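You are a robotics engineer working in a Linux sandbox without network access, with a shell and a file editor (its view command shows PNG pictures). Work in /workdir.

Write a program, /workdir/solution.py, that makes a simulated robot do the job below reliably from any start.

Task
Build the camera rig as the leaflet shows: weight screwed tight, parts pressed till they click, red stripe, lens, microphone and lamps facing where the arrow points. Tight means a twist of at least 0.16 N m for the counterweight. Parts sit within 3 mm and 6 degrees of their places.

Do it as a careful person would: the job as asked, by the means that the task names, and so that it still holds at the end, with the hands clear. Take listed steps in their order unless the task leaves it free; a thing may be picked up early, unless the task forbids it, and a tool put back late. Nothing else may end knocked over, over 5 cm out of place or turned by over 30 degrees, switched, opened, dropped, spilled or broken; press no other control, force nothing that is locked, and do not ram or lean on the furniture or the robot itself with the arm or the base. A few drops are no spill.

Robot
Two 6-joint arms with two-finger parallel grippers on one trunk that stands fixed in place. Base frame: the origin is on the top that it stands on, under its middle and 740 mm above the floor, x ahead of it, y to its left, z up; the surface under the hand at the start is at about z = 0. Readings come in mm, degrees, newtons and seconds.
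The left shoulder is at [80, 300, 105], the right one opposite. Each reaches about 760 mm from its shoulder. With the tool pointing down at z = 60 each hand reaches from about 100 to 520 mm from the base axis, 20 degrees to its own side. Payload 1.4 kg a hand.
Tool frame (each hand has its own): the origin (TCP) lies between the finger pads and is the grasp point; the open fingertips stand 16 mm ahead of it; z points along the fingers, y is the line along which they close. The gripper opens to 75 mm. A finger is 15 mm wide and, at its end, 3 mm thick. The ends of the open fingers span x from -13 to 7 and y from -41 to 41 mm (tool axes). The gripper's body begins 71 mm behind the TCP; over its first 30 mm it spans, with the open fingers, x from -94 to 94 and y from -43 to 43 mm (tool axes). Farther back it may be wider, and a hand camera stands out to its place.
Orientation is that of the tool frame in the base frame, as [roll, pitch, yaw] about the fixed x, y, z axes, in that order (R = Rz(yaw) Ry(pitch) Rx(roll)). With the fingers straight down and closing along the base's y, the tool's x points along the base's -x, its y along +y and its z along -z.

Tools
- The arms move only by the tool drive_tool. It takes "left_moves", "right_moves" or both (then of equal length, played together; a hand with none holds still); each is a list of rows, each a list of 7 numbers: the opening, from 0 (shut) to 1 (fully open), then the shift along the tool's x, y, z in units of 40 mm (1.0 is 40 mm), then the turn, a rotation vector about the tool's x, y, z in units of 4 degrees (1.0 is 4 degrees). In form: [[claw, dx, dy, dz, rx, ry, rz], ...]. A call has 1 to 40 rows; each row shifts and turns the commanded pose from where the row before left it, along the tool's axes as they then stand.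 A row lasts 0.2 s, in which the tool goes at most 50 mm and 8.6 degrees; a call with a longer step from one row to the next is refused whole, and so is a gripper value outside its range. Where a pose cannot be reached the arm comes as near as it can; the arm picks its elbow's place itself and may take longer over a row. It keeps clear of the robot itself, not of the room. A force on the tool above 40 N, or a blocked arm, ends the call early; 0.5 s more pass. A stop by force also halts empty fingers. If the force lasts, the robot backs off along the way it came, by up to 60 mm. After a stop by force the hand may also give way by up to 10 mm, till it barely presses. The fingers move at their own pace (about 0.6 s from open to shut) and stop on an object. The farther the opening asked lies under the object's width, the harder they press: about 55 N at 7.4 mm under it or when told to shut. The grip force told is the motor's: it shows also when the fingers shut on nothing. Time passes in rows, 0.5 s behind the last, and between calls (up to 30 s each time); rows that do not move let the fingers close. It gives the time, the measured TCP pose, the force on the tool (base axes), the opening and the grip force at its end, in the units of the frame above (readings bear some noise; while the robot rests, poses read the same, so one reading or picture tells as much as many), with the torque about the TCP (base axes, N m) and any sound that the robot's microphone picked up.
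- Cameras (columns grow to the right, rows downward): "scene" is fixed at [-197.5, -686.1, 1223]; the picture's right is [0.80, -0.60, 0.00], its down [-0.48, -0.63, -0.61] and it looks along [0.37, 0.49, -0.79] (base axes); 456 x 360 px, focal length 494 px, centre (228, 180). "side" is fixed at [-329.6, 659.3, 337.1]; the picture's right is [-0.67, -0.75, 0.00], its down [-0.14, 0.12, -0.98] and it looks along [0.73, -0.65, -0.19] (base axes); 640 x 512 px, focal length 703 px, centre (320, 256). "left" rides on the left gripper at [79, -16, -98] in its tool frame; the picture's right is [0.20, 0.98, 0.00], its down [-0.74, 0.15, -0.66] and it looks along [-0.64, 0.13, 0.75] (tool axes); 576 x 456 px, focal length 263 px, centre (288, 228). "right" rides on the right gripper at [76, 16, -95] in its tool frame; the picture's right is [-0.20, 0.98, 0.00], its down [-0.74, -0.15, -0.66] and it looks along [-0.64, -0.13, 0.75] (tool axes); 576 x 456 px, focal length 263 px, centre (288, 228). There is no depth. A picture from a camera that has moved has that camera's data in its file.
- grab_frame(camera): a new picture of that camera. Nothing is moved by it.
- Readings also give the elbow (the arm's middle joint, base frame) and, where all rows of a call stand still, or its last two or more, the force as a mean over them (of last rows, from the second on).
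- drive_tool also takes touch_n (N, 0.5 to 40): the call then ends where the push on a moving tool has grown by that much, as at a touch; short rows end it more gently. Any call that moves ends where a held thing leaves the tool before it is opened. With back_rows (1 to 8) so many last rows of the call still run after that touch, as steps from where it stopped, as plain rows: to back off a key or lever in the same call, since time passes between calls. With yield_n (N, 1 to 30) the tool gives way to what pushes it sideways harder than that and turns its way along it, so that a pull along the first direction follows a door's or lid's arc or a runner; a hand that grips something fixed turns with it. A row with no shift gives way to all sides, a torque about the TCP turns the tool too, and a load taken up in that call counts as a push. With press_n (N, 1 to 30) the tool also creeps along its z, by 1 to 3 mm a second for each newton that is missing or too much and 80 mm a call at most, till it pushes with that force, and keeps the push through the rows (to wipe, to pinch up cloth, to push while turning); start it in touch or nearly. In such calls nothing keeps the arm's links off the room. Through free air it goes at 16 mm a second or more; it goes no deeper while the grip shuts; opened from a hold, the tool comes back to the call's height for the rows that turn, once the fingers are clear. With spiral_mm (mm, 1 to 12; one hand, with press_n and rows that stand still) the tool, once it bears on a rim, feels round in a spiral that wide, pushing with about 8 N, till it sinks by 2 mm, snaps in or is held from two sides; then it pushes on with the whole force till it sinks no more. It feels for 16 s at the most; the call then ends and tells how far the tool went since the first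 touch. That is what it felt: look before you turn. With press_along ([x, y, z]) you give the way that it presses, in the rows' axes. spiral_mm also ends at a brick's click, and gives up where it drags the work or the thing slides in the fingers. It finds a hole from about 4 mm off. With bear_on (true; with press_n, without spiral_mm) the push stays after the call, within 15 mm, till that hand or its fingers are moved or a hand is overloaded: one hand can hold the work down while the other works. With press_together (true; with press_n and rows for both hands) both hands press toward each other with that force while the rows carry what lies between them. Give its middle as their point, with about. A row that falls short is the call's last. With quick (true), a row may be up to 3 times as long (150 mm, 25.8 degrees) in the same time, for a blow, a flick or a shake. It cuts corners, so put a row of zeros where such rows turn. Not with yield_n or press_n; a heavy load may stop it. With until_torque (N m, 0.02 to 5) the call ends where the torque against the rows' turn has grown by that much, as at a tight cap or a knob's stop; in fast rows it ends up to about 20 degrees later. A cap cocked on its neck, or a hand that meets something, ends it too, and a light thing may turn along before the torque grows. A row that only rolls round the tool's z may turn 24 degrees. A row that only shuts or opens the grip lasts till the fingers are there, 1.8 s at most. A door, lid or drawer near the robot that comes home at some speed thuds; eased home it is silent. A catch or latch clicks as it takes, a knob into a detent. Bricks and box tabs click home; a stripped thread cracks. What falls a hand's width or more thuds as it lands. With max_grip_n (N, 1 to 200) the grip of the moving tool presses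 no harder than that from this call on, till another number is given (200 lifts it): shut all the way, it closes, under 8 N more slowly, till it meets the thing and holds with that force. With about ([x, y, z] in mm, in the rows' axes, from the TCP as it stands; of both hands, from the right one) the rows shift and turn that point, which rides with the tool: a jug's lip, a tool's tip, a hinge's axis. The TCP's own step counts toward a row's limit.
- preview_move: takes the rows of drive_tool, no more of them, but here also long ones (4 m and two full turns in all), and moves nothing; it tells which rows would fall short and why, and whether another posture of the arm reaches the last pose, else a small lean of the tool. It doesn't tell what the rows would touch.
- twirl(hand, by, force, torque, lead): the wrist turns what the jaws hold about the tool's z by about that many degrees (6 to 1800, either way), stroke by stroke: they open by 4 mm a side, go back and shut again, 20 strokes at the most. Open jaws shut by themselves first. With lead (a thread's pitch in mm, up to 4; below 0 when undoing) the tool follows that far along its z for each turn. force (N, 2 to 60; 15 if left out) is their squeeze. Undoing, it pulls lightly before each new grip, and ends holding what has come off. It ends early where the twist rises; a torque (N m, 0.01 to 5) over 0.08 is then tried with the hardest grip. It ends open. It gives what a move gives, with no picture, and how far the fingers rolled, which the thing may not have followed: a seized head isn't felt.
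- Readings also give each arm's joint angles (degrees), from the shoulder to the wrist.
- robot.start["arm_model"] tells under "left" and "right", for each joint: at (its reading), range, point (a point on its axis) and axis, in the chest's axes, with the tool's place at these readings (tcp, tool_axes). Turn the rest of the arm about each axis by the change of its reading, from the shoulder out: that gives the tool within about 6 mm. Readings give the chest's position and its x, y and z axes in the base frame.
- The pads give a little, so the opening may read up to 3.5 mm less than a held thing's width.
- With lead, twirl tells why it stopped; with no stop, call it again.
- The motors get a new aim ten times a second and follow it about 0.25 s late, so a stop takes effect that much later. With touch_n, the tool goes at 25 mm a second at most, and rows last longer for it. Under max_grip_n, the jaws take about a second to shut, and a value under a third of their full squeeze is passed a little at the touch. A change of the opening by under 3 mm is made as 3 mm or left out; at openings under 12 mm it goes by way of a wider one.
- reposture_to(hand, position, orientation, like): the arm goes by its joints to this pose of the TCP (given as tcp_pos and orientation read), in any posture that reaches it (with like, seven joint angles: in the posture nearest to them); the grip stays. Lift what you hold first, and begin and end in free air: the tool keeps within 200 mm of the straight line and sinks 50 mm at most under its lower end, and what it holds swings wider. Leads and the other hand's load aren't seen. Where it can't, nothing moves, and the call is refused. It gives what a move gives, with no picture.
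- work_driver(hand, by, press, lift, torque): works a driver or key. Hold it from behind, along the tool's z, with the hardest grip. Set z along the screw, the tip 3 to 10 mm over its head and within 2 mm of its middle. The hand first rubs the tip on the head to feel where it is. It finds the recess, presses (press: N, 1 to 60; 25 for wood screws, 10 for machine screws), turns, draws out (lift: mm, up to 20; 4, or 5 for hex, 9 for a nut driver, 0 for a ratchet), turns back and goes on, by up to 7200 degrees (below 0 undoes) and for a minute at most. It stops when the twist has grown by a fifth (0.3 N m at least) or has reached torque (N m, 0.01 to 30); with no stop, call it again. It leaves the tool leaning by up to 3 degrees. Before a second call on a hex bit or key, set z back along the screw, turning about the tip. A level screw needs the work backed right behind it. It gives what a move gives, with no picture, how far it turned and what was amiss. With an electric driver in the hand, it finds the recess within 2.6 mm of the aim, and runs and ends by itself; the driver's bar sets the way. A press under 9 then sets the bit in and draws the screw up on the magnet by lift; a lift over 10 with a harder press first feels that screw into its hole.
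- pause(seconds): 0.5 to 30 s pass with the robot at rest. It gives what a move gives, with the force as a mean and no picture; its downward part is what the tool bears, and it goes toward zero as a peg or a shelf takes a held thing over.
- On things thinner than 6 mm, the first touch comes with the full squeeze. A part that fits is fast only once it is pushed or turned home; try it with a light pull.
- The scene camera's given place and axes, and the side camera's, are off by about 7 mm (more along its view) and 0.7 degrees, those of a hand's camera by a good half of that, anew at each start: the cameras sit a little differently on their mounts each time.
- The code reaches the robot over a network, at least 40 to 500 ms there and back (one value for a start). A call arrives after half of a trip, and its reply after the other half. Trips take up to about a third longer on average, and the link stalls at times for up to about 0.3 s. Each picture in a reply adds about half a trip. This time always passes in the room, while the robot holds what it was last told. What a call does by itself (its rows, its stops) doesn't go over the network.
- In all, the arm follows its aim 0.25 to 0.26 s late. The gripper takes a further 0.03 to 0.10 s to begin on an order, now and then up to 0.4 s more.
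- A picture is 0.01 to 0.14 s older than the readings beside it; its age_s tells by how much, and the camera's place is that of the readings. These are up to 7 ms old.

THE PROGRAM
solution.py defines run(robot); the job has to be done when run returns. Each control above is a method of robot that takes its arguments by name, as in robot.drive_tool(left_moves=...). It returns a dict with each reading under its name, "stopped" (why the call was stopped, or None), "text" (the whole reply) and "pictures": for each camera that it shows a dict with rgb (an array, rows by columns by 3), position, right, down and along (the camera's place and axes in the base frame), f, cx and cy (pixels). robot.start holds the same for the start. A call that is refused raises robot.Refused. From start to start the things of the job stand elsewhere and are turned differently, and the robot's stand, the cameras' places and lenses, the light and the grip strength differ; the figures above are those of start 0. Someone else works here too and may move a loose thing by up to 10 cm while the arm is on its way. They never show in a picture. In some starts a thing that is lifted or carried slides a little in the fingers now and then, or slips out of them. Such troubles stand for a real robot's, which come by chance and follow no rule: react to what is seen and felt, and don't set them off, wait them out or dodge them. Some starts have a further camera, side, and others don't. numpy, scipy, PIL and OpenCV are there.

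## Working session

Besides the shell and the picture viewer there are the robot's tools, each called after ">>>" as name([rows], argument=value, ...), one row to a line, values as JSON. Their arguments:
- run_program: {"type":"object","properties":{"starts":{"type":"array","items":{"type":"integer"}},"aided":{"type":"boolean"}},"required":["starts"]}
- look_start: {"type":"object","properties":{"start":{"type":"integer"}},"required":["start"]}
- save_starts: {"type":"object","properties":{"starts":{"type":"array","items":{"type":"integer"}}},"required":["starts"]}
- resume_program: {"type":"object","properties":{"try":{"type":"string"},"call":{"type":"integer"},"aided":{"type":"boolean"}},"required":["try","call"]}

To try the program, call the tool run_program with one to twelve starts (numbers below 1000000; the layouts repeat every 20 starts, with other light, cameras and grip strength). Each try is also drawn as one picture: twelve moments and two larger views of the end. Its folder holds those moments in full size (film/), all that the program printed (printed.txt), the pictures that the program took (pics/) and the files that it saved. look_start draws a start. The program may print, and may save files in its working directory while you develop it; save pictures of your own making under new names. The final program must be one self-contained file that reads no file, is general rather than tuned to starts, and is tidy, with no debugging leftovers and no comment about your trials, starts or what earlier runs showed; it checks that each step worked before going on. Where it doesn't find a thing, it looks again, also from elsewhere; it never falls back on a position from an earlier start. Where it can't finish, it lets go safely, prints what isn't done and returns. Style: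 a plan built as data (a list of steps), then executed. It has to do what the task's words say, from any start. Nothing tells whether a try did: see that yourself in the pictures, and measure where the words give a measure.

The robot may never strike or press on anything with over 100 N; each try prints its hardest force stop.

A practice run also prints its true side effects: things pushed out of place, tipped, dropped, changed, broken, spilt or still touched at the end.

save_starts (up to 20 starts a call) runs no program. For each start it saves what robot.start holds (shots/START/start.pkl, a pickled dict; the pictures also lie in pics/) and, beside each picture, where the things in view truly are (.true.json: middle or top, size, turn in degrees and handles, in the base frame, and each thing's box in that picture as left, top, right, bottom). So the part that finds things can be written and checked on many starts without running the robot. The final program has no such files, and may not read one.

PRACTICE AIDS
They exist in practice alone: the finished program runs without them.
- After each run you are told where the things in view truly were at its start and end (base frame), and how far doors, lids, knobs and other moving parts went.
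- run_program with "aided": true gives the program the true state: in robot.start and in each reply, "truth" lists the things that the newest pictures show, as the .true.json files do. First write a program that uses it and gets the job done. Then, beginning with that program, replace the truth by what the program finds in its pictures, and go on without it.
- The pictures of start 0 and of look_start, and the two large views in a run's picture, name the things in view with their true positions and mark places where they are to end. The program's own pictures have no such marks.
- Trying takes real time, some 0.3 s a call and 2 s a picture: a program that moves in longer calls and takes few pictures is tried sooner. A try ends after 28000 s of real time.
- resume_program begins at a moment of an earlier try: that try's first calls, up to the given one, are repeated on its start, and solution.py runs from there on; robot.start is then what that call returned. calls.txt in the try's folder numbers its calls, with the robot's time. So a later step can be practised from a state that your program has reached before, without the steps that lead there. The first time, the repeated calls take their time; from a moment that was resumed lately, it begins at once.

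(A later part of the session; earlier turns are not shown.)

```bash
cd /workdir; sed -n 140,228p src/f_world.py
```

```text
        self.heard += str(reply.get('heard', ''))
        view = View(reply['pictures'][arm.name])
        view.arm, view.reading, view.opening = arm, arm.reading, arm.opening
        view.robot = np.r_[arm.link_balls(arm.joints())[:-3], self.other(arm).balls()]
        self.mount_camera(view)
        return view

    def mount_camera(self, view):
        """Places a view's camera as now estimated, and blinds it where the robot shows."""
        arm = view.arm
        view.T = arm.place(view.reading) @ arm.mount
        doubt = np.sqrt(self.cov.diagonal()[arm.slots[Arm.MOUNT]][:3].max())
        view.hide([apply(inv(arm.mount), piece) for piece in finger_outlines(view.opening)],
                  carried(inv(view.T), view.robot), int(3 + 3 * doubt))

    def links(self, arm, bodies):
        """Each body's pose in the arm's camera, and its step for a step of each unknown."""
        size, back = len(self.cov), inv(arm.place() @ arm.mount)
        camera = adjoint(inv(arm.mount)) @ arm.jacobian(size)
        camera[:, arm.slots[Arm.MOUNT]] += np.eye(6)
        seen = [back @ body.place() for body in bodies]
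        return seen, [body.jacobian(size) - adjoint(inv(T)) @ camera for body, T in zip(bodies, seen)]

    def shift(self, step):
        for member in self.members:
            member.correct(step[member.slots])

    def hints(self, view, bodies):
        """Searches by colour for bodies whose outline is too uncertain to be matched at once.

        Returns a step of the unknowns that fits what it found, and the information to start from."""
        size, known = len(self.cov), self.known()
        information, pull = np.zeros((size, size)), np.zeros(size)
        seen, links = self.links(view.arm, known)
        scene = [(body.shape, T) for body, T in zip(known, seen)]
        for body in bodies:
            k, cov = known.index(body), self.posterior(information)
            outline, doubt = Outline(view, scene, k), links[k] @ cov @ links[k].T
            if outline.weight.sum() > 10 and outline.doubt(view, seen[k], doubt) > 3:
                others = [(b.part, T) for b, T in zip(known, seen) if b is not body and b.name != 'board']
                expected = nudged(seen[k], links[k] @ cov @ pull)
                found = Silhouettes([view], [np.eye(4)], others).around(body.part, expected, doubt)
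                weight = np.diag(spread(2.5, np.degrees(2.5 / body.shape.radius)) ** -2)
                information += links[k].T @ weight @ links[k]
                pull += links[k].T @ weight @ difference(seen[k], found)
        return self.posterior(information) @ pull, information

    def fit(self, view, doubtful=(), ignored=()):
        """Updates the estimate by the edges in a view, unless they disagree with it.

        Returns for each body how much of its outline should show, and what share of that does."""
        arm, bodies, size = view.arm, self.known(), len(self.cov)
        self.stand(arm, view.reading)
        moved, information = self.hints(view, doubtful)
        self.shift(moved)
        shown, fitting = {}, {body: body not in ignored for body in bodies}
        for stage, least_blur in enumerate((1.6, 1.2, 0.9, 0.7, 0.7)):
            seen, links = self.links(arm, bodies)
            scene = [(body.shape, T) for body, T in zip(bodies, seen)]
            cov, outlines, blurs = self.posterior(information), {}, {}
            for k, body in enumerate(bodies):
                outline = Outline(view, scene, k) if body.part.exact and body not in ignored else None
                if outline and outline.weight.sum() > 2:
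                    doubt = outline.doubt(view, seen[k], links[k] @ cov @ links[k].T)
                    blurs[k] = np.clip(1.5 * doubt, least_blur, 6 / (1 + stage))
                    outline.match(view, int(1.5 + 2.6 * blurs[k]))
                    outlines[k] = outline
            for _ in range(3):
                information, pull = np.zeros((size, size)), np.zeros(size)
                for k, outline in outlines.items():
                    if fitting[bodies[k]]:
                        H, g = outline.evidence(view, seen[k], blurs[k], bodies[k].shape.radius)
                        information += links[k].T @ H @ links[k]
                        pull += links[k].T @ g
                step = self.posterior(information) @ (pull + information @ moved) - moved
                self.shift(step)
                moved += step
                seen = [nudged(T, link @ step) for T, link in zip(seen, links)]
            shown = {bodies[k]: outline.support(view, seen[k]) for k, outline in outlines.items()}
            if stage >= 2:
                fitting.update({body: share > 0.5 for body, (_, share) in shown.items()})
            if stage >= 3 and max(blurs.values(), default=0) < 0.8:
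                break
        if sum(length * (share - 0.6) for length, share in shown.values()) > 0:
            self.cov = self.posterior(information)
        else:
            self.shift(-moved)
        view.T = arm.place() @ arm.mount
        return shown
```

```bash
cd /workdir && ls src && diff -r src src_v9; cat src/g_search.py
```

```text
a_geometry.py
b_shapes.py
c_parts.py
d_vision.py
e_arm.py
f_world.py
g_search.py
h_planning.py
i_motion.py
j_eyes.py
k_legs.py
l_job.py
diff -r src/g_search.py src_v9/g_search.py
6,15d5
< def blemishes(view, solid, T):
<     """The pixels on the top of a solid, at T in the camera's frame, that are darker or paler than most of it."""
<     corners = apply(T, solid.corners[solid.corners[:, 2] > solid.corners[:, 2].mean()] + solid.rounding * EZ)
<     top = np.zeros(view.blind.shape, np.uint8)
<     if corners[:, 2].min() > 15:
<         cv2.fillConvexPoly(top, cv2.convexHull(np.clip(view.project(corners), -4000, 4000).astype(np.int32)), 1)
<     top, shade = (top > 0) & ~view.blind, np.log(view.image.mean(2) + 10)
<     return top & (np.abs(shade - np.median(shade[top])) > 0.22) if top.any() else top
< 
< 
19,22c9,12
<     def __init__(self, views, known, plate=None):
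<         """known lists the bodies that hide or explain pixels. The top of a plate only explains its own plain shade."""
<         self.views, self.cameras, self.depths, self.unexplained = views, [view.T for view in views], [], []
<         for view in views:
---
>     def __init__(self, views, cameras, known):
>         """cameras are the views' poses. known lists (part, pose) of things that hide or explain pixels."""
>         self.views, self.cameras, self.depths, self.unexplained = views, cameras, [], []
>         for view, camera in zip(views, cameras):
24c14
<             scene = [(body.shape, inv(view.T) @ body.place()) for body in known]
---
>             scene = [(part.shape, inv(camera) @ T) for part, T in known]
30c20
<             for body, (shape, T) in (entry for entry in zip(known, scene) if entry[0].part.exact):
---
>             for shape, T in (entry for entry, (part, _) in zip(scene, known) if part.exact):
37,38d26
<                     if body is plate and k == 0:
<                         masks[FAMILY[shape.stuff[k]], blemishes(view, shape.solids[k], T)] = 0
128,129c116,117
<         self.known = [other for other in self.others if other.name != 'board' or not self.part.exact]
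<         self.silhouettes = Silhouettes(views, self.known)
---
>         known = [(b.part, b.place()) for b in self.others if b.name != 'board' or not self.part.exact]
>         self.silhouettes = Silhouettes(views, [view.T for view in views], known)
328,329c316
<             foot = next((other for other in self.others if other.name == 'foot'), None)
<             self.perch, self.silhouettes = 25, Silhouettes(self.views, self.known, foot)
---
>             self.perch = 25


# ---------------------------------------------------------------- finding things


def blemishes(view, solid, T):
    """The pixels on the top of a solid, at T in the camera's frame, that are darker or paler than most of it."""
    corners = apply(T, solid.corners[solid.corners[:, 2] > solid.corners[:, 2].mean()] + solid.rounding * EZ)
    top = np.zeros(view.blind.shape, np.uint8)
    if corners[:, 2].min() > 15:
        cv2.fillConvexPoly(top, cv2.convexHull(np.clip(view.project(corners), -4000, 4000).astype(np.int32)), 1)
    top, shade = (top > 0) & ~view.blind, np.log(view.image.mean(2) + 10)
    return top & (np.abs(shade - np.median(shade[top])) > 0.22) if top.any() else top


class Silhouettes:
    """Scores poses of a part by how well the colours in some views agree with it."""

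    def __init__(self, views, known, plate=None):
        """known lists the bodies that hide or explain pixels. The top of a plate only explains its own plain shade."""
        self.views, self.cameras, self.depths, self.unexplained = views, [view.T for view in views], [], []
        for view in views:
            h, w = view.blind.shape
            scene = [(body.shape, inv(view.T) @ body.place()) for body in known]
            depth, stuff = cast(view.rays(np.mgrid[2.5:w:6, 2.5:h:6].T.reshape(-1, 2)), scene)
            depth += np.where(stuff == STUFF['print'], -15, 8)
            depth = cv2.resize(np.float32(depth).reshape(-(-h // 6), -1), (w, h), interpolation=cv2.INTER_NEAREST)
            depth[view.blind] = depth[[0, -1]] = depth[:, [0, -1]] = -np.inf
            masks = np.zeros((FAMILY.max() + 1, h, w), np.uint8)
            for body, (shape, T) in (entry for entry in zip(known, scene) if entry[0].part.exact):
                points = apply(T, shape.rims)
                ahead = points[:, 2] > 15
                pixels = np.clip(view.project(points), -4000, 4000).round().astype(np.int32)
                for k in np.unique(shape.owner[ahead]):
                    hull = cv2.convexHull(pixels[ahead & (shape.owner == k)])
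                    cv2.fillConvexPoly(masks[FAMILY[shape.stuff[k]]], hull, 1)
                    if body is plate and k == 0:
                        masks[FAMILY[shape.stuff[k]], blemishes(view, shape.solids[k], T)] = 0
            self.depths.append(depth)
            self.unexplained.append(np.array([cv2.dilate(mask, np.ones((3, 3), np.uint8)) == 0 for mask in masks]))

    def lookup(self, k, points, stuff, perfect=False):
        """The likeness of points, given in the frame of view k's camera, to their stuff."""
        view = self.views[k]
        h, w = view.blind.shape
        scale = np.float32(view.f) / np.maximum(points[..., 2], np.float32(0.01))
        x = np.clip(points[..., 0] * scale + np.float32(view.centre[0] + 0.5), 0, w - 1).astype(np.int32)
        y = np.clip(points[..., 1] * scale + np.float32(view.centre[1] + 0.5), 0, h - 1).astype(np.int32)
        pixel = y * w + x
        value = np.int8(25) if perfect else view.likeness.take(stuff * h * w + pixel)
        telling = (value < 0) | self.unexplained[k].take(FAMILY[stuff] * h * w + pixel)
        return value * (telling & (points[..., 2] < self.depths[k].take(pixel)))

    def score(self, part, poses, halo=True, perfect=False):
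        """The area that agrees, less what disagrees or spills into the halo; if perfect, all the area in view."""
        skin, total = part.skin, np.zeros(len(poses))
        for k, camera in enumerate(self.cameras):
            T = (inv(camera) @ poses).astype(np.float32)
            middle = T[:, :3, :3] @ part.shape.middle + T[:, :3, 3]
            radius, view = part.shape.radius, self.views[k]
            field = (middle[:, 2:] + radius) * view.centre / view.f
            near = np.flatnonzero((np.abs(middle[:, :2]) - radius < field).all(1))
            T, middle = T[near], middle[near]
            facing = (-(middle[:, None] @ T[:, :3, :3])[:, 0] @ DIRECTIONS.T).argmax(1)
            turn, shift = T[:, :3, :3].transpose(0, 2, 1), T[:, None, :3, 3]
            areas = skin.areas[facing]
            gain = (self.lookup(k, skin.points.astype(np.float32) @ turn + shift, skin.stuff, perfect) * areas).sum(1)
            if halo and not perfect:
                spill = np.maximum(self.lookup(k, skin.halos[facing] @ turn + shift, skin.main), 0)
                gain -= areas.sum(1) * spill.mean(1)
            closeness = (400 / np.maximum(np.linalg.norm(middle, axis=1), 80)) ** 1.5
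            total[near] += closeness * gain / 25
        return total

    def around(self, part, T, cov):
        """The best pose near T, drawn with the covariance of a step from it."""
        chance = np.random.default_rng(0)
        values, vectors = np.linalg.eigh(cov)
        root = vectors * np.sqrt(np.maximum(values, 0))
        mean, width = np.zeros(6), 1.5 * np.eye(6)
        for _ in range(9):
            draws = mean + chance.normal(size=(400, 6)) @ width
            steps = draws @ root.T
            scores = self.score(part, T @ stepped(steps))
            scores -= 0.004 * np.abs(scores).max() * (draws ** 2).sum(1)
            best = draws[np.argsort(-scores)[:40]]
            mean, width = best.mean(0), np.linalg.cholesky(1.3 * np.cov(best.T) + 1e-4 * np.eye(6)).T
        return nudged(T, root @ mean)

    def spots(self, stuff, heights, size, unlikely):
        """Places above the table at which the views agree with a stuff, the best first."""
        grid = np.mgrid[110:690:6, -720:720:6].astype(np.float32).transpose(1, 2, 0)
        votes = np.full(grid.shape[:2], -np.inf)
        for height in heights:
            points = np.concatenate([grid, np.full_like(grid[..., :1], height)], -1)
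            layer = sum(np.maximum(self.lookup(k, apply(inv(camera), points), stuff), -9.0)
                        for k, camera in enumerate(self.cameras))
            votes = np.maximum(votes, layer)
        far = np.hypot(grid[..., 0] - 60, 1.3 * np.maximum(np.abs(grid[..., 1]) - 300, 0)) > 640
        votes[far | unlikely(points)] = -10
        votes = ndimage.gaussian_filter(np.maximum(votes, -10), 1.3)
        while votes.max() > 3:
            spot = grid[np.unravel_index(votes.argmax(), votes.shape)]
            votes[np.linalg.norm(grid - spot, axis=2) < size] = 0
            yield spot


def stepped(steps):
    """The poses that these steps lead to."""
    T = np.tile(np.eye(4), (len(steps), 1, 1))
    T[:, :3, :3], T[:, :3, 3] = Rotation.from_rotvec(steps[:, 3:]).as_matrix(), steps[:, :3]
    return T


SIDES_DOWN = [np.eye(3), rot(EX, 90), rot(EX, -90), rot(EY, 90), rot(EY, -90), rot(EX, 180)]
UPRIGHT = np.diag(spread((8, 8, 0.01), (0.01, 0.01, 5)) ** 2)


class Finder:
    """Looks for one body in views whose cameras are placed, given the other bodies."""

    def __init__(self, world, views, body):
        self.views, self.body, self.part = views, body, body.part
        self.loose, self.chance, self.perch = len(self.part.grasps) > 0, world.chance(), 0
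        self.others = [other for other in world.known() if other is not body]
        self.floors = [other for other in self.others if other.name in ('board', 'foot') and self.part.exact]
        self.floors *= body.name not in ('board', 'foot')
        self.known = [other for other in self.others if other.name != 'board' or not self.part.exact]
        self.silhouettes = Silhouettes(views, self.known)

    def rested(self, poses, perch=0.0):
        """The poses at heights that put the part on the table, the board or the foot, or at most this far above."""
        points = carried(poses, self.part.balls)[..., :3]
        floor = np.full(points.shape[:2], BOARD_TOP if self.body.name == 'foot' else 0.0)
        for other in self.floors:
            _, _, high, rounding = other.part.boxes[0]
            over = (np.abs(apply(inv(other.place()), points)[..., :2]) < high[:2]).all(2)
            floor[over] = np.maximum(floor[over], other.place()[2, 3] + high[2] + rounding)
        poses, height = poses.copy(), (points[..., 2] - floor).min(1)
        poses[:, 2, 3] += np.clip(height, 0, perch) - height
        return poses

    def seeds(self, place, sides, copies, lean=0):
        """Poses of the part on these of its sides and at many headings, with its middle about a place."""
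        sides = np.repeat(sides, 18 * copies, 0)
        steps = self.chance.normal(size=(len(sides), 6)) * spread(2 + 0.1 * self.part.shape.radius, 0)
        steps[:, :2] += place[:2]
        steps[:, 5] = np.arange(len(sides)) * np.radians(20 / copies)
        poses = stepped(steps)
        leans = stepped(self.chance.normal(size=steps.shape) * spread(0, (lean, lean, 0)))
        poses[:, :3, :3] = leans[:, :3, :3] @ poses[:, :3, :3] @ sides
        return self.rested(poses @ pose(-self.part.shape.middle))

    def evolve(self, poses, scales, parents, brood, tilting):
        """Betters the poses by random steps of these scales, from ever fewer parents. Returns poses and scores."""
        shape, chance, scores = self.part.shape, self.chance, self.rate(poses)
        for scale, keep in zip(scales, np.geomspace(*parents, len(scales)).round()):
            chosen = self.distinct(poses, scores, keep)
            poses, scores = poses[chosen], scores[chosen]
            children = np.repeat(poses, brood // keep, 0)
            steps = scale * chance.normal(size=(len(children), 6)) * chance.uniform(0.3, 1.2, (len(children), 1))
            steps *= spread(5 + 0.12 * (shape.high - shape.low), (18, 18, min(18, 1000 / shape.radius)))
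            steps[:, 3:5] *= chance.random((len(children), 1)) < 0.4 * tilting
            steps[:, 3:] *= chance.random((len(children), 1)) < 0.7
            children = children @ pose(shape.middle)
            children[:, :3, 3] += (children[:, :3, :3] @ steps[:, :3, None])[:, :, 0]
            children[:, :3, :3] = stepped(steps)[:, :3, :3] @ children[:, :3, :3]
            children = self.rested(children @ pose(-shape.middle), self.perch)
            poses, scores = np.r_[poses, children], np.r_[scores, self.rate(children)]
        return poses, scores

    def sites(self):
        """Places at which the colours speak for the part, the best first, each with its rough score."""
        shape, found, sides = self.part.shape, [], SIDES_DOWN[:6 if self.loose else 1]
        size = np.clip(0.5 * shape.radius, 22, 60)
        heights = np.linspace(6, BOARD_TOP + 0.8 * shape.high[2], 4)
        for spot in itertools.islice(self.silhouettes.spots(self.part.skin.main, heights, size, self.unlikely), 32):
            poses, scores = self.evolve(self.seeds(spot, sides, 1), (1, 0.8, 0.6, 0.4), (5, 2), 40, self.loose)
            found.append((scores.max(), poses[scores.argmax()]))
        places = []
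        for score, T in sorted(found, key=lambda site: -site[0]):
            middle = apply(T, shape.middle)
            if score > 0 and all(norm((middle - place)[:2]) > size for place in places):
                places.append(middle)
                yield score, T

    def upright(self, T, count):
        """The distinct upright poses about the place of T that explain the colours best."""
        seeds = self.seeds(apply(T, self.part.shape.middle), SIDES_DOWN[:1], 20)
        poses, scores = self.evolve(seeds, np.geomspace(1, 0.12, 9), (12, 2 * count), 120, False)
        return poses[self.distinct(poses, scores, count, 2)]

    def toppled(self, T, count):
        """The same for poses in which the part may lie or lean."""
        place = apply(T, self.part.shape.middle)
        seeds = np.r_[[T], self.seeds(place, SIDES_DOWN[1:], 5), self.seeds(place, SIDES_DOWN, 7, 22)]
        poses, scores = self.evolve(seeds, np.geomspace(1, 0.12, 12), (30, 2 * count), 300, True)
        return poses[self.distinct(poses, scores, count, 2)]

    def rate(self, poses):
        """The colour score: a little less for poses that lean or lie, much less inside a tub or the leaflet."""
        scores = self.silhouettes.score(self.part, poses)
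        lean = np.arccos(np.minimum(np.abs(poses[:, 2, :3]).max(1), 1))
        doubt = 0.12 * np.minimum(lean, 0.3) + 0.02 * (poses[:, 2, 2] < 0.7) + 0.15 * (poses[:, 2, 2] < -0.5)
        return scores - np.abs(scores) * (doubt + 0.8 * self.unlikely(poses[:, :3] @ np.r_[self.part.shape.middle, 1]))

    def unlikely(self, points):
        """Whether points lie in a tub, the leaflet or the robot's shoulders."""
        inside = np.hypot(points[..., 0] - 80, np.abs(points[..., 1]) - 300) < 95
        margin = 0.3 * min(self.part.shape.high - self.part.shape.low) * self.loose
        for other in (other for other in self.others if not other.part.exact):
            xy = apply(inv(other.place()), points)[..., :2]
            inside |= ((xy > other.shape.low[:2] - margin) & (xy < other.shape.high[:2] + margin)).all(-1)
        return inside

    def distinct(self, poses, scores, count, apartness=1):
        """Indices of the best poses, leaving out those close to a better one."""
        shape, chosen, free = self.part.shape, [], scores.copy()
        probes = np.c_[shape.middle + 0.5 * shape.radius * np.r_[np.eye(3), -np.eye(3)], np.ones(6)].T
        marks = (poses @ probes)[:, :3]
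        while len(chosen) < count and np.isfinite(free.max()):
            chosen.append(free.argmax())
            near = np.flatnonzero(np.linalg.norm(marks.mean(2) - marks[chosen[-1]].mean(1), axis=1) < shape.radius)
            like = (poses[chosen[-1]] @ self.part.symmetries @ probes)[:, None, :3]
            apart = np.linalg.norm(marks[near] - like, axis=2).max(2).min(0)
            free[near[apart < apartness * min(0.25 * shape.radius, 20)]] = -np.inf
        return chosen

    def polish(self, T, cov):
        """Fits the pose to the edges in the views. Returns it with its outline's length and the share found."""
        shape, start = self.part.shape, T
        sizes = [view.sees(view.project(apply(inv(view.T) @ T, self.part.skin.points))).mean()
                 / norm(view.T[:3, 3] - apply(T, shape.middle)) for view in self.views]
        views = [self.views[k] for k in np.argsort(sizes)[::-1][:6] if sizes[k] > 0]
        scenes = [[(b.shape, inv(view.T) @ b.place()) for b in self.others] for view in views]
        prior, outlines = np.linalg.inv(cov), []
        for blur in (3, 1.8, 1.1, 0.8):
            outlines = [(view, Outline(view, [(shape, inv(view.T) @ T), *scene], 0, most=200))
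                        for view, scene in zip(views, scenes)]
            outlines = [(view, outline) for view, outline in outlines if outline.weight.sum() > 1]
            for view, outline in outlines:
                outline.match(view, int(1.5 + 2.6 * blur))
            for _ in range(4):
                terms = [outline.evidence(view, inv(view.T) @ T, blur, shape.radius) for view, outline in outlines]
                T = nudged(T, np.linalg.solve(prior + sum(H for H, _ in terms),
                                              prior @ difference(T, start) + sum(g for _, g in terms)))
        shown = np.array([outline.support(view, inv(view.T) @ T) for view, outline in outlines] + [(1e-3, 0)])
        return T, shown[:, 0].sum(), np.average(shown[:, 1], weights=shown[:, 0])

    def agreement(self, T):
        """From -1 to 1: how well the colours agree with a pose."""
        score, most = [self.silhouettes.score(self.part, T[None], True, perfect)[0] for perfect in (False, True)]
        return score / (most + max(-score, 0) + 0.1 * self.part.skin.areas.sum(1).mean())

    def denies(self, T):
        """Whether the views would show the body at this pose, and do not."""
        score, most = [self.silhouettes.score(self.part, T[None], False, perfect)[0] for perfect in (False, True)]
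        return most > 0.2 * self.part.skin.areas.sum(1).mean() and score < 0.1 * most

    def pinched(self, T):
        """Whether the held body would lie between the fingertips at this pose."""
        pads = np.concatenate([np.linspace((x0, 0, z), (x1, 0, z), 5) for z, x0, x1, _ in FINGER[:3]])
        return self.part.shape.clearance(apply(inv(T) @ self.body.parent.place(), pads)).min() < 3

    def near(self, T, cov):
        """The fit that suits the views best, of T and of the poses that it may have moved or, in a hand, slid down to.

        A move has to show in the edges."""
        def worth(found, length, share):
            stray, least = self.part.stray(T, found), np.clip(stay[2] + 0.25, 0.5, 0.7) if self.body.held else 0.7
            if (stray > 8 and (share < least or length < 15)) or (self.body.held and not self.pinched(found)):
                return -1
            return (length * share + 5) / (length + 15) + 0.15 * self.agreement(found) - 0.005 * min(stray, 30)

        stay = self.polish(T, 0.005 * cov)
        if stay[1] > 25 and stay[2] > 0.9:
            return stay
        guesses = [T] + [self.silhouettes.around(self.part, T, scale ** 2 * cov) for scale in (0.4, 1)]
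        if self.body.held:
            closing = self.body.parent.place()[:3, 1]
            guesses += [shifted(T, mm * (closing[2] * closing - EZ)) for mm in range(5, 30, 5)]
        moved = max((self.polish(guess, 0.1 * cov) for guess in guesses), key=lambda fit: worth(*fit))
        return moved if worth(*moved) > worth(*stay) + 0.05 else stay

    def fit_on_floor(self, T, cov):
        """Polishes a pose, but does not let it sink into what it lies on."""
        fit = self.polish(T, cov)
        if fit[2] > 0.45 and self.part.stray(T, fit[0]) > 6:
            fit = self.polish(fit[0], cov)
        T = self.rested(fit[0][None])[0]
        if T[2, 3] > fit[0][2, 3] + 2:
            middle = pose(apply(T, self.part.shape.middle))
            return self.polish(T, freedom(T, middle, spread((4, 4, 0.01), (0.3, 0.3, 4))))
        return fit

    def merit(self, T, length, share):
        least_share, least_agreement = (0.5, 0.15) if self.part.exact else (0.2, 0.3)
        fitting = length > 12 and share > least_share and self.agreement(T) > least_agreement
        return self.rate(T[None])[0] * share ** 2 if fitting else 0

    def best(self, candidates):
        """The merit and the fit of the best of the candidates, and of that one turned round or moved a little."""
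        cov = np.diag(spread(8, 8) ** 2) if self.loose else UPRIGHT
        fits = [self.fit_on_floor(T, cov) for T in candidates]
        T = max(fits, key=lambda fit: self.merit(*fit) + fit[2])[0]
        if self.part.exact:
            axes = [EZ] * (len(self.part.symmetries) == 1) + [EX, EY] * int(T[2, 2] < 0.7)
            others = [turned(pose(), rot(axis, 180), self.part.shape.middle) for axis in axes]
        else:
            others = [pose(step * axis) for axis in (EX, EY) for step in (-16, 16)]
        fits += [self.fit_on_floor(T @ other, cov) for other in others]
        return max(((self.merit(*fit), fit) for fit in fits), key=lambda option: option[0])

    def comb(self, merit, fit):
        """The merit and the fit of the best pose at the sites, unless the given one is better."""
        sites = list(itertools.islice(self.sites(), 8))
        for rough, T in sites + sites[:3] * 2 * self.loose:
            good_enough = (merit > 0 and not self.part.exact) or (merit > 0.6 * rough and fit[2] > 0.88)
            if merit < 1.3 * rough and not good_enough:
                candidates = [*self.upright(T, 2), *(self.toppled(T, 4) if self.loose else ())]
                merit, fit = max((merit, fit), self.best(candidates), key=lambda option: option[0])
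        return merit, fit

    def search(self, guesses):
        """The best pose of the guesses, on the table or on top of something, and whether it stands flat; or None."""
        merit, fit = self.comb(*(self.best(guesses) if len(guesses) else (0, None)))
        if self.loose and (merit <= 0 or fit[2] < 0.8):
            foot = next((other for other in self.others if other.name == 'foot'), None)
            self.perch, self.silhouettes = 25, Silhouettes(self.views, self.known, foot)
            merit, fit = self.comb(merit, fit)
        if merit <= 0:
            return None
        T = fit[0]
        if self.loose and angle_between(T[:3, 2], EZ) < 12:
            level = turned(T, turn_between(T[:3, 2], EZ), apply(T, self.part.shape.middle))
            flat = self.polish(self.rested(level[None])[0], UPRIGHT)
            if flat[2] > fit[2] - 0.1 and self.merit(*flat) > 0.6 * merit:
                return flat[0], True
        return T, not self.loose
```

```bash
cd /workdir && cat src/f_world.py
```

```text
# ---------------------------------------------------------------- where everything is


class Body:
    """One thing. Its pose T is given in its parent's frame: the base, a hand or another body."""

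    def __init__(self, name, part):
        self.name, self.part = name, part
        self.T = self.parent = self.slots = None
        self.tight = False

    @property
    def shape(self):
        return self.part.shape

    @property
    def found(self):
        return self.T is not None and (self.parent.found if isinstance(self.parent, Body) else True)

    @property
    def held(self):
        return isinstance(self.parent, Arm)

    def correct(self, step):
        if self.T is not None:
            self.T = nudged(self.T, step)

    def place(self):
        return self.T if self.parent is None else self.parent.place() @ self.T

    def middle(self):
        return apply(self.place(), self.shape.middle)

    def jacobian(self, size):
        J = np.zeros((6, size)) if self.parent is None else adjoint(inv(self.T)) @ self.parent.jacobian(size)
        J[:, self.slots] += np.eye(6)
        return J


class World:
    """A joint estimate (a Kalman filter) of the arms' errors and the bodies' poses."""

    def __init__(self, robot):
        self.robot, self.heard, self.setbacks = robot, '', []
        # Extra room (mm) round things that are only roughly known.
        self.caution = 0
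        # Each arm's latest goal, with what it will cost to go there again after a setback; and those that had one.
        self.goals, self.mishaps = {}, []
        self.members, self.bodies, self.doubted, self.cov = [], [], {}, np.zeros((0, 0))
        self.arms = [self.add(Arm(name, robot.start), Arm.SPREAD) for name in ('left', 'right')]
        for arm in self.arms:
            J = arm.jacobian(len(self.cov))[:3]
            self.cov = self.posterior(J.T @ J / 3.0 ** 2)

    def add(self, member, deviations):
        size = len(self.cov)
        member.slots = np.arange(size, size + len(deviations))
        self.cov = np.pad(self.cov, (0, len(deviations)))
        self.cov[member.slots, member.slots] = np.square(deviations)
        self.members.append(member)
        return member

    def new_body(self, name, part):
        self.bodies.append(self.add(Body(name, part), np.zeros(6)))
        return self.bodies[-1]

    def chance(self):
        """Random numbers that are the same each time, so that plans hold, until a setback calls for other ones."""
        return np.random.default_rng(len(self.setbacks))

    def known(self):
        return [body for body in self.bodies if body.found]

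    def doubt(self, body):
        """Marks a body as one to be searched for, with where it was last thought to be."""
        self.doubted[body] = body.place() if body.found else None

    def clicked(self):
        return 'snap' in self.heard or 'click' in self.heard

    def other(self, arm):
        return self.arms[1 - self.arms.index(arm)]

    def held_by(self, arm):
        return next((body for body in self.known() if body.parent is arm), None)

    def solids(self, body):
        """The solids of a body and of all that is on it, in its frame."""
        riders = [other for other in self.bodies if other.parent is body]
        return body.shape.solids + [solid.moved(rider.T) for rider in riders for solid in self.solids(rider)]

    def put(self, body, T, deviations, parent=None):
        """Sets a body's pose afresh; the deviations are along and about its parent's axes."""
        body.T, body.parent = T, parent
        self.cov[body.slots], self.cov[:, body.slots] = 0, 0
        self.loosen(body, deviations)

    def rename(self, body, like):
        """Describes a symmetric body by a like pose."""
        A = adjoint(inv(like))
        body.T = body.T @ like
        self.cov[body.slots] = A @ self.cov[body.slots]
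        self.cov[:, body.slots] = self.cov[:, body.slots] @ A.T

    def loosen(self, body, deviations):
        """Allows for a body having moved; in a hand it turns about the pads."""
        frame = pose() if body.held else pose(body.T[:3, 3])
        self.cov[np.ix_(body.slots, body.slots)] += freedom(body.T, frame, deviations)

    def unsettle(self, arm, deviations):
        """Allows for an arm being bent by more than the model tells."""
        rest = arm.slots[Arm.REST]
        self.cov[rest, rest] += np.square(deviations)

    def posterior(self, information):
        cov = np.linalg.solve(np.eye(len(self.cov)) + self.cov @ information, self.cov)
        return (cov + cov.T) / 2

    def read(self, reply):
        self.heard += str(reply.get('heard', ''))
        for arm in self.arms:
            self.stand(arm, tool_reading(reply, arm.name))
            arm.opening, arm.bearing = reply[f'{arm.name}_opening'], reply[f'{arm.name}_contact_force'][2]

    def stand(self, arm, reading):
        """Takes the arm to stand at this reading. Its leftover error fades as it moves."""
        distance, angle = gap(arm.reading, reading)
        keep, rest = np.exp(-distance / 250 - angle / 40 - 0.003), arm.slots[Arm.REST]
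        arm.reading = reading
        arm.errors[Arm.REST] *= keep
        self.cov[rest] *= keep
        self.cov[:, rest] *= keep
        self.cov[rest, rest] += (1 - keep ** 2) * Arm.REST_SPREAD ** 2

    def snap(self, arm):
        """A new view from a hand's camera."""
        reply = self.robot.grab_frame(camera=arm.name)
        self.heard += str(reply.get('heard', ''))
        view = View(reply['pictures'][arm.name])
        view.arm, view.reading, view.opening = arm, arm.reading, arm.opening
        view.robot = np.r_[arm.link_balls(arm.joints())[:-3], self.other(arm).balls()]
        self.mount_camera(view)
        return view

    def mount_camera(self, view):
        """Places a view's camera as now estimated, and blinds it where the robot shows."""
        arm = view.arm
        view.T = arm.place(view.reading) @ arm.mount
        doubt = np.sqrt(self.cov.diagonal()[arm.slots[Arm.MOUNT]][:3].max())
        view.hide([apply(inv(arm.mount), piece) for piece in finger_outlines(view.opening)],
                  carried(inv(view.T), view.robot), int(3 + 3 * doubt))

    def links(self, arm, bodies):
        """Each body's pose in the arm's camera, and its step for a step of each unknown."""
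        size, back = len(self.cov), inv(arm.place() @ arm.mount)
        camera = adjoint(inv(arm.mount)) @ arm.jacobian(size)
        camera[:, arm.slots[Arm.MOUNT]] += np.eye(6)
        seen = [back @ body.place() for body in bodies]
        return seen, [body.jacobian(size) - adjoint(inv(T)) @ camera for body, T in zip(bodies, seen)]

    def shift(self, step):
        for member in self.members:
            member.correct(step[member.slots])

    def hints(self, view, bodies):
        """Searches by colour for bodies whose outline is too uncertain to be matched at once.

        Returns a step of the unknowns that fits what it found, and the information to start from."""
        size, known = len(self.cov), self.known()
        information, pull = np.zeros((size, size)), np.zeros(size)
        seen, links = self.links(view.arm, known)
        scene = [(body.shape, T) for body, T in zip(known, seen)]
        for body in bodies:
            k, cov = known.index(body), self.posterior(information)
            outline, doubt = Outline(view, scene, k), links[k] @ cov @ links[k].T
            if outline.weight.sum() > 10 and outline.doubt(view, seen[k], doubt) > 3:
                others = [(b.part, T) for b, T in zip(known, seen) if b is not body and b.name != 'board']
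                expected = nudged(seen[k], links[k] @ cov @ pull)
                found = Silhouettes([view], [np.eye(4)], others).around(body.part, expected, doubt)
                weight = np.diag(spread(2.5, np.degrees(2.5 / body.shape.radius)) ** -2)
                information += links[k].T @ weight @ links[k]
                pull += links[k].T @ weight @ difference(seen[k], found)
        return self.posterior(information) @ pull, information

    def fit(self, view, doubtful=(), ignored=()):
        """Updates the estimate by the edges in a view, unless they disagree with it.

        Returns for each body how much of its outline should show, and what share of that does."""
        arm, bodies, size = view.arm, self.known(), len(self.cov)
        self.stand(arm, view.reading)
        moved, information = self.hints(view, doubtful)
        self.shift(moved)
        shown, fitting = {}, {body: body not in ignored for body in bodies}
        for stage, least_blur in enumerate((1.6, 1.2, 0.9, 0.7, 0.7)):
            seen, links = self.links(arm, bodies)
            scene = [(body.shape, T) for body, T in zip(bodies, seen)]
            cov, outlines, blurs = self.posterior(information), {}, {}
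            for k, body in enumerate(bodies):
                outline = Outline(view, scene, k) if body.part.exact and body not in ignored else None
                if outline and outline.weight.sum() > 2:
                    doubt = outline.doubt(view, seen[k], links[k] @ cov @ links[k].T)
                    blurs[k] = np.clip(1.5 * doubt, least_blur, 6 / (1 + stage))
                    outline.match(view, int(1.5 + 2.6 * blurs[k]))
                    outlines[k] = outline
            for _ in range(3):
                information, pull = np.zeros((size, size)), np.zeros(size)
                for k, outline in outlines.items():
                    if fitting[bodies[k]]:
                        H, g = outline.evidence(view, seen[k], blurs[k], bodies[k].shape.radius)
                        information += links[k].T @ H @ links[k]
                        pull += links[k].T @ g
                step = self.posterior(information) @ (pull + information @ moved) - moved
                self.shift(step)
                moved += step
                seen = [nudged(T, link @ step) for T, link in zip(seen, links)]
            shown = {bodies[k]: outline.support(view, seen[k]) for k, outline in outlines.items()}
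            if stage >= 2:
                fitting.update({body: share > 0.5 for body, (_, share) in shown.items()})
            if stage >= 3 and max(blurs.values(), default=0) < 0.8:
                break
        if sum(length * (share - 0.6) for length, share in shown.values()) > 0:
            self.cov = self.posterior(information)
        else:
            self.shift(-moved)
        view.T = arm.place() @ arm.mount
        return shown
```

```bash
cd /workdir && cat ed.py t98.py && cat src/j_eyes.py
```

```text
def sub(path, a, b, new):
    s=open(path).read(); i=s.index(a); j=s.index(b,i) if b else len(s)
    open(path,'w').write(s[:i]+new+s[j:])
def rep(path, old, new):
    s=open(path).read(); assert old in s,(path,old); open(path,'w').write(s.replace(old,new))
# replay a run up to its N-th look_again, and keep the views and the world: RUN N
import cal, os
from rp import *
def at_recover(run,nth=0):
    path=f'v/rec_{run}_{nth}.pkl'; L=Log(run)
    if not os.path.exists(path):
        lines=open(f'runs/{run}/trace.txt').read().split('\n'); k=[i for i,l in enumerate(lines) if l.startswith('RECOVER')][nth]
        first=int(lines[k].split()[1][1:]); last=int(next(l for l in lines[k:] if l.startswith('CHECKPOINT')).split('#')[1])
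        checks=[c for c in pickle.load(open(f'runs/{run}/checks.pkl','rb')) if c[0]['count']<=first]
        pickle.dump((first,last,lines[k],checks[-1][0]),open(path,'wb'))
    first,last,line,before=pickle.load(open(path,'rb'))
    d=pickle.load(open(f'runs/{run}/ck_{last}.pkl','rb')); r=Replay.__new__(Replay); r.log=L.log; r.start=L.start
    job=Job(Recorder(r,d['start'],d['count'])); restore(job,d); w=job.world; views=[]; name=eval(line.split(' ',2)[2]); body=None
    truth=[t for n in range(first,last+1) for t in L[n][2].get('truth') or []][::-1]
    lost=[b for b in job.loose() if b.name in name]
    hand=[i for i,b in enumerate(before['bodies']) if b[3] in(0,1)]
    place=None
    if hand:
        body=w.bodies[hand[0]]; a=w.arms[before['bodies'][hand[0]][3]]; place=a.place(tool_reading(L[first][2],a.name))@before['bodies'][hand[0]][2]; body.T=body.parent=None
    for n in range(first,last+1):
        call,k,rep=L[n]
        if call=='grab_frame':
            r.i=n-L.first; views.append(job.eyes.view(w.arms[k['camera']=='right']))
        else: w.read(rep)
    job.eyes.place_cameras(views)
    return job,views,body,place,truth
if __name__=='__main__':
    job,V,body,place,truth=at_recover(sys.argv[1],int(sys.argv[2])); w=job.world
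    t=next(t for t in truth if NAMES.get(t['name'])==body.name); print(body.name,place[:3,3].round(),t['centre'],t['tilt'],len(V))
    ims=[]
    for v in V:
        p=apply(inv(v.T),np.array([t['centre']],float)); x,y=v.project(p)[0].astype(int)
        if p[0,2]>0 and 40<x<536 and 40<y<416 and not v.blind[y,x]:
            pad=lambda a:np.pad(a,((60,60),(60,60),(0,0)))[y:y+120,x:x+120]
            lk=np.stack([v.likeness[STUFF[s]] for s in('steel','black','black')],-1).astype(int)*4+128
            ims.append(cv2.resize(np.vstack([pad(v.rgb),pad(lk.clip(0,255).astype(np.uint8))]),None,fx=1.6,fy=1.6))
    Image.fromarray(np.hstack(ims[:8])).save('v/a.png'); print(len(ims))


# ---------------------------------------------------------------- looking

# Joint angles of the left arm, high above the table, from which its camera sees all of its half.
SURVEY = ((0, -10, 80, 90, 0, 0), (-45, 5, 70, 70, 40, -45), (-50, 5, 65, 60, 5, 105), (-60, -15, 80, 90, -15, 105),
          (-65, -15, 95, 80, -35, 105), (5, -10, 75, 90, 25, 95), (30, -30, 95, 80, 15, 70),
          (40, -15, 85, 90, 0, 85), (15, 0, 70, 88, 0, -60))
FLAT = spread((2, 2, 0.15), (0.08, 0.08, 1.5))
LEANING = spread(2.5, 3)
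IN_HAND = spread((1.5, 0.6, 1.5), (1, 2, 1))
SLID = spread((10, 0.5, 14), (0.7, 12, 0.7))
SEATED = spread(0.3, (0.25, 0.25, 1.5))
SHIFTED = spread((10, 10, 0.5), (0.5, 0.5, 10))
# A line of sight, in a hand camera's frame, that is clear of the fingers.
SIGHT = unit((0, -0.42, 1))


def play(body):
    """How far a part may be off its seat: the tall ones can lean. The column is too slim to show its heading."""
    return {'lamp': spread(0.4, 1.5), 'filter': spread(0.4, 1.5), 'column': spread(0.3, 0.25)}.get(body.name, SEATED)


class Eyes:
    """Finds the bodies with the hands' cameras and keeps the world's estimate up to date."""

    def __init__(self, world, hands, parts):
        self.world, self.hands, self.parts, self.rounds = world, hands, parts, 0

    def view(self, arm, ignored=()):
        """A new view, with its camera placed by all that it shows but the ignored bodies."""
        world = self.world
        view = world.snap(arm)
        for _ in range(2 if world.known() else 0):
            feet = [body for body in world.known() if body.name == 'foot' and body not in ignored]
            shown = world.fit(view, feet, ignored)
            if sum(length * (share - 0.7) for length, share in shown.values()) >= 0:
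                break
            world.unsettle(arm, spread(3, 1.2))
        return view

    def follow(self, body, views, deviations):
        """Brings a body's pose up to date, in case it has slid in the fingers or been shifted. False if it is gone."""
        T, finder = body.place(), Finder(self.world, views, body)
        frame = body.parent.place() if body.held else pose(body.middle())
        found, length, share = finder.near(T, freedom(T, frame, deviations))
        stray = body.part.stray(T, found)
        if (length < 25 or share < (0.8 if stray > 8 else 0.5)) and finder.denies(found):
            return False
        if stray > 2.5:
            deviations = IN_HAND if body.held else np.minimum(deviations, LEANING)
            self.world.put(body, body.T @ inv(T) @ found, deviations, body.parent)
        return True

    def sits(self, body, views):
        """False if the views show that a body is gone from its place on another, or stands proud of it."""
        T, finder = body.place(), Finder(self.world, views, body)
        found, length, share = finder.near(T, freedom(T, pose(body.middle()), spread(4, 3)))
        if length > 40 and share > 0.8:
            return found[2, 3] < T[2, 3] + 4
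        return (length > 40 and share > 0.45) or not finder.denies(T)

    def check(self, arms, bodies):
        """Looks with these arms at bodies that may have moved, and raises a setback if any loose body is gone."""
        world = self.world
        views = [self.view(arm, [body for body in bodies if body.held]) for arm in arms]
        gone = [body for body in bodies if not body.held and not self.follow(body, views, SHIFTED)]
        for body in (body for body in bodies if body.held):
            self.follow(body, views, SLID if body.parent in arms else 2 * IN_HAND)
        for view in views:
            gone += [body for body, (length, share) in world.fit(view).items()
                     if length > 25 and share < 0.35 and body.parent is None and body.name != 'board'
                     and body not in bodies and not self.follow(body, views, SHIFTED)]
        for body in gone:
            world.doubt(body)
        if gone:
            raise Setback(f'the {gone[0].name} is not where it was')
        return views

    def viewpoints(self, arm, points, line, room):
        """Joint angles, the best first, from which a camera sees the points, about along a line."""
        world, chance, count = self.world, self.world.chance(), 20000
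        cameras = np.tile(np.eye(4), (count, 1, 1))
        cameras[:, :3, :3] = Rotation.from_quat(chance.normal(size=(count, 4))).as_matrix()
        ways, distances = cameras[:, :3, :3] @ SIGHT, chance.uniform(150, 330, count)
        cameras[:, :3, 3] = points.mean(0) - distances[:, None] * ways
        q = arm.solve(cameras @ inv(arm.mount))
        costs = distances / 150 - ways[:, 2] + 2 * np.linalg.norm(cross(ways, line), axis=1)
        index = np.flatnonzero((arm.margin(q) > 5) & (ways[:, 2] < -0.1) & (ways[:, 2] > -0.85))
        if len(index):
            index = index[room.arm_clearance(q[index], self.hands.burden(arm, 30)) > 20]
        index = index[np.argsort(costs[index])[:120]]
        balls, scene = world.other(arm).balls(), [(body.shape, body.place()) for body in world.known()]
        for k in index:
            eye = cameras[k, :3, 3]
            along = unit(points - eye) @ (balls[:, :3] - eye).T
            hidden = (((balls[:, :3] - eye) ** 2).sum(1) - along ** 2 < (balls[:, 3] + 8) ** 2).any(1)
            depth = cast(points - eye, [(shape, shifted(T, -eye)) for shape, T in scene])[0]
            own = np.r_[arm.link_balls(q[k]), carried(arm.tool_at(q[k]), WRIST_BALLS)]
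            costs[k] += 6 * (hidden | (depth < 0.85)).mean() + max(80 - apart(own, balls), 0) / 30
        return q[index[np.argsort(costs[index])]]

    def go_to(self, arm, stations):
        """Takes the arm to the first of these joint angles that there is a clear way to. False if there is none."""
        for q in stations:
            try:
                corners = Room(self.world, arm).route(q, self.hands.burden(arm, 30), [(120, 0)])
            except Setback:
                continue
            self.hands.follow(arm, corners)
            return True
        return False

    def join(self, worker, points, tools):
        """Brings the other arm's camera to watch points, clear of the worker's coming poses. Returns who sees them."""
        helper = self.world.other(worker)
        helper.claw, room = 0, Room(self.world, helper)
        for q in worker.solve(np.array(tools)):
            room.add_arm(worker, q)
        stations = self.viewpoints(helper, points, worker.place()[:3, 1], room)
        return [worker, helper] if self.go_to(helper, stations[:9:3]) else [worker]

    def look_round(self, places=()):
        """Views of the whole table, each time from a little elsewhere, and more of these places on it."""
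        world, hands, views, chance = self.world, self.hands, [], np.random.default_rng(self.rounds)
        ring = np.array([rot(EZ, yaw) @ (70, 0, 25) for yaw in range(0, 360, 30)])
        for arm in world.arms:
            hands.make_way(arm)
            arm.claw, room, held = 0, Room(world, arm), world.held_by(arm)
            if held:
                self.follow(held, [self.view(arm, [held])], SLID)
            room.add(pose(), (-900, -900, 0), (900, 900, 100), 0)
            stations = mirrored(arm, SURVEY)
            if self.rounds:
                stations += chance.normal(0, (6, 2, 2, 2, 6, 8), stations.shape)
                clear = room.arm_clearance(stations, hands.burden(arm, 30)) > 15
                stations = stations[clear & (arm.margin(stations) > 0)]
            extra = [self.viewpoints(arm, ring + place * (1, 1, 0), line, room)[:2]
                     for place in places for line in (EX, EY) if not held]
            for options in [*stations[:, None], *extra]:
                if self.go_to(arm, options):
                    views.append(self.view(arm, world.doubted))
            hands.park(arm)
        self.rounds += 1
        self.place_cameras(views)
        return views

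    def place_cameras(self, views):
        for view in views:
            self.world.mount_camera(view)

    def calibrate(self, views, foot, board):
        """Learns the arms' errors from views of the foot, and then of the board too."""
        world, standing = self.world, [arm.reading for arm in self.world.arms]
        prior = world.cov.copy()

        def in_view(view):
            return view.sees(view.project(apply(inv(view.T) @ foot.T, foot.shape.points))).mean()

        finder = Finder(world, views, foot)
        guesses = (finder.upright(site, 1)[0] for _, site in itertools.islice(finder.sites(), 3))
        for guess in (T @ pose(R=rot(EZ, yaw)) for T in guesses for yaw in (0, 90, 180, 270, 30, 60, 120, 150)):
            world.put(foot, guess, spread((15, 15, 0.1), (0.05, 0.05, 4)))
            clear = sorted((view for view in views if in_view(view) > 0.35), key=in_view, reverse=True)
            shares = [world.fit(view, [foot]).get(foot, (0, 0))[1] for view in clear]
            if shares and np.median(shares) > 0.8:
                self.place_cameras(views)
                self.find(foot, views)
                if self.find(board, views):
                    break
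            world.cov, foot.T = prior.copy(), None
            for arm in world.arms:
                arm.errors[:] = 0
        for view in sorted(views, key=in_view, reverse=True) if foot.found else ():
            world.fit(view, [foot])
        for arm, reading in zip(world.arms, standing):
            world.stand(arm, reading)
        self.place_cameras(views)

    def find(self, body, views, guesses=()):
        """Searches the views for a body, with all that is on it, and tries the guesses too. True if it is there."""
        part, solids = body.part, self.world.solids(body)
        if len(solids) > len(part.shape.solids):
            body.part = Part(solids)
        found = Finder(self.world, views, body).search(guesses)
        body.part = part
        if found:
            self.world.put(body, found[0], FLAT if found[1] else LEANING)
        return bool(found)

    def look_again(self, seat):
        """Checks each body in new views and searches for those in doubt, which may also have come to lie at a seat."""
        world = self.world
        views = self.look_round([T[:3, 3] for T in world.doubted.values() if T is not None])
        for body in [body for body in world.bodies if body.part.exact and body.name != 'board']:
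            if body.parent is None:
                if not body.found or body in world.doubted or not self.follow(body, views, SHIFTED):
                    guesses, body.T = [T for T in (body.T, seat(body)) if T is not None], None
                    self.find(body, views, guesses)
            elif body.found and not body.held and not body.tight:
                self.review(body, views)
        world.doubted.clear()

    def review(self, body, views):
        """Takes a body that is on another to be loose, if it is found askew there, or gone from there and elsewhere."""
        T, parent, place, sits = body.T, body.parent, body.place(), self.sits(body, views)
        if body in self.world.doubted or not sits:
            body.T = None
            stray = body.part.stray(place, body.T) if self.find(body, views, [place]) else np.inf
            if np.isinf(stray) or (sits and stray > 40) or (stray < 12 and abs((body.T - place)[2, 3]) < 3.5):
                self.world.put(body, T, play(body), parent)
```

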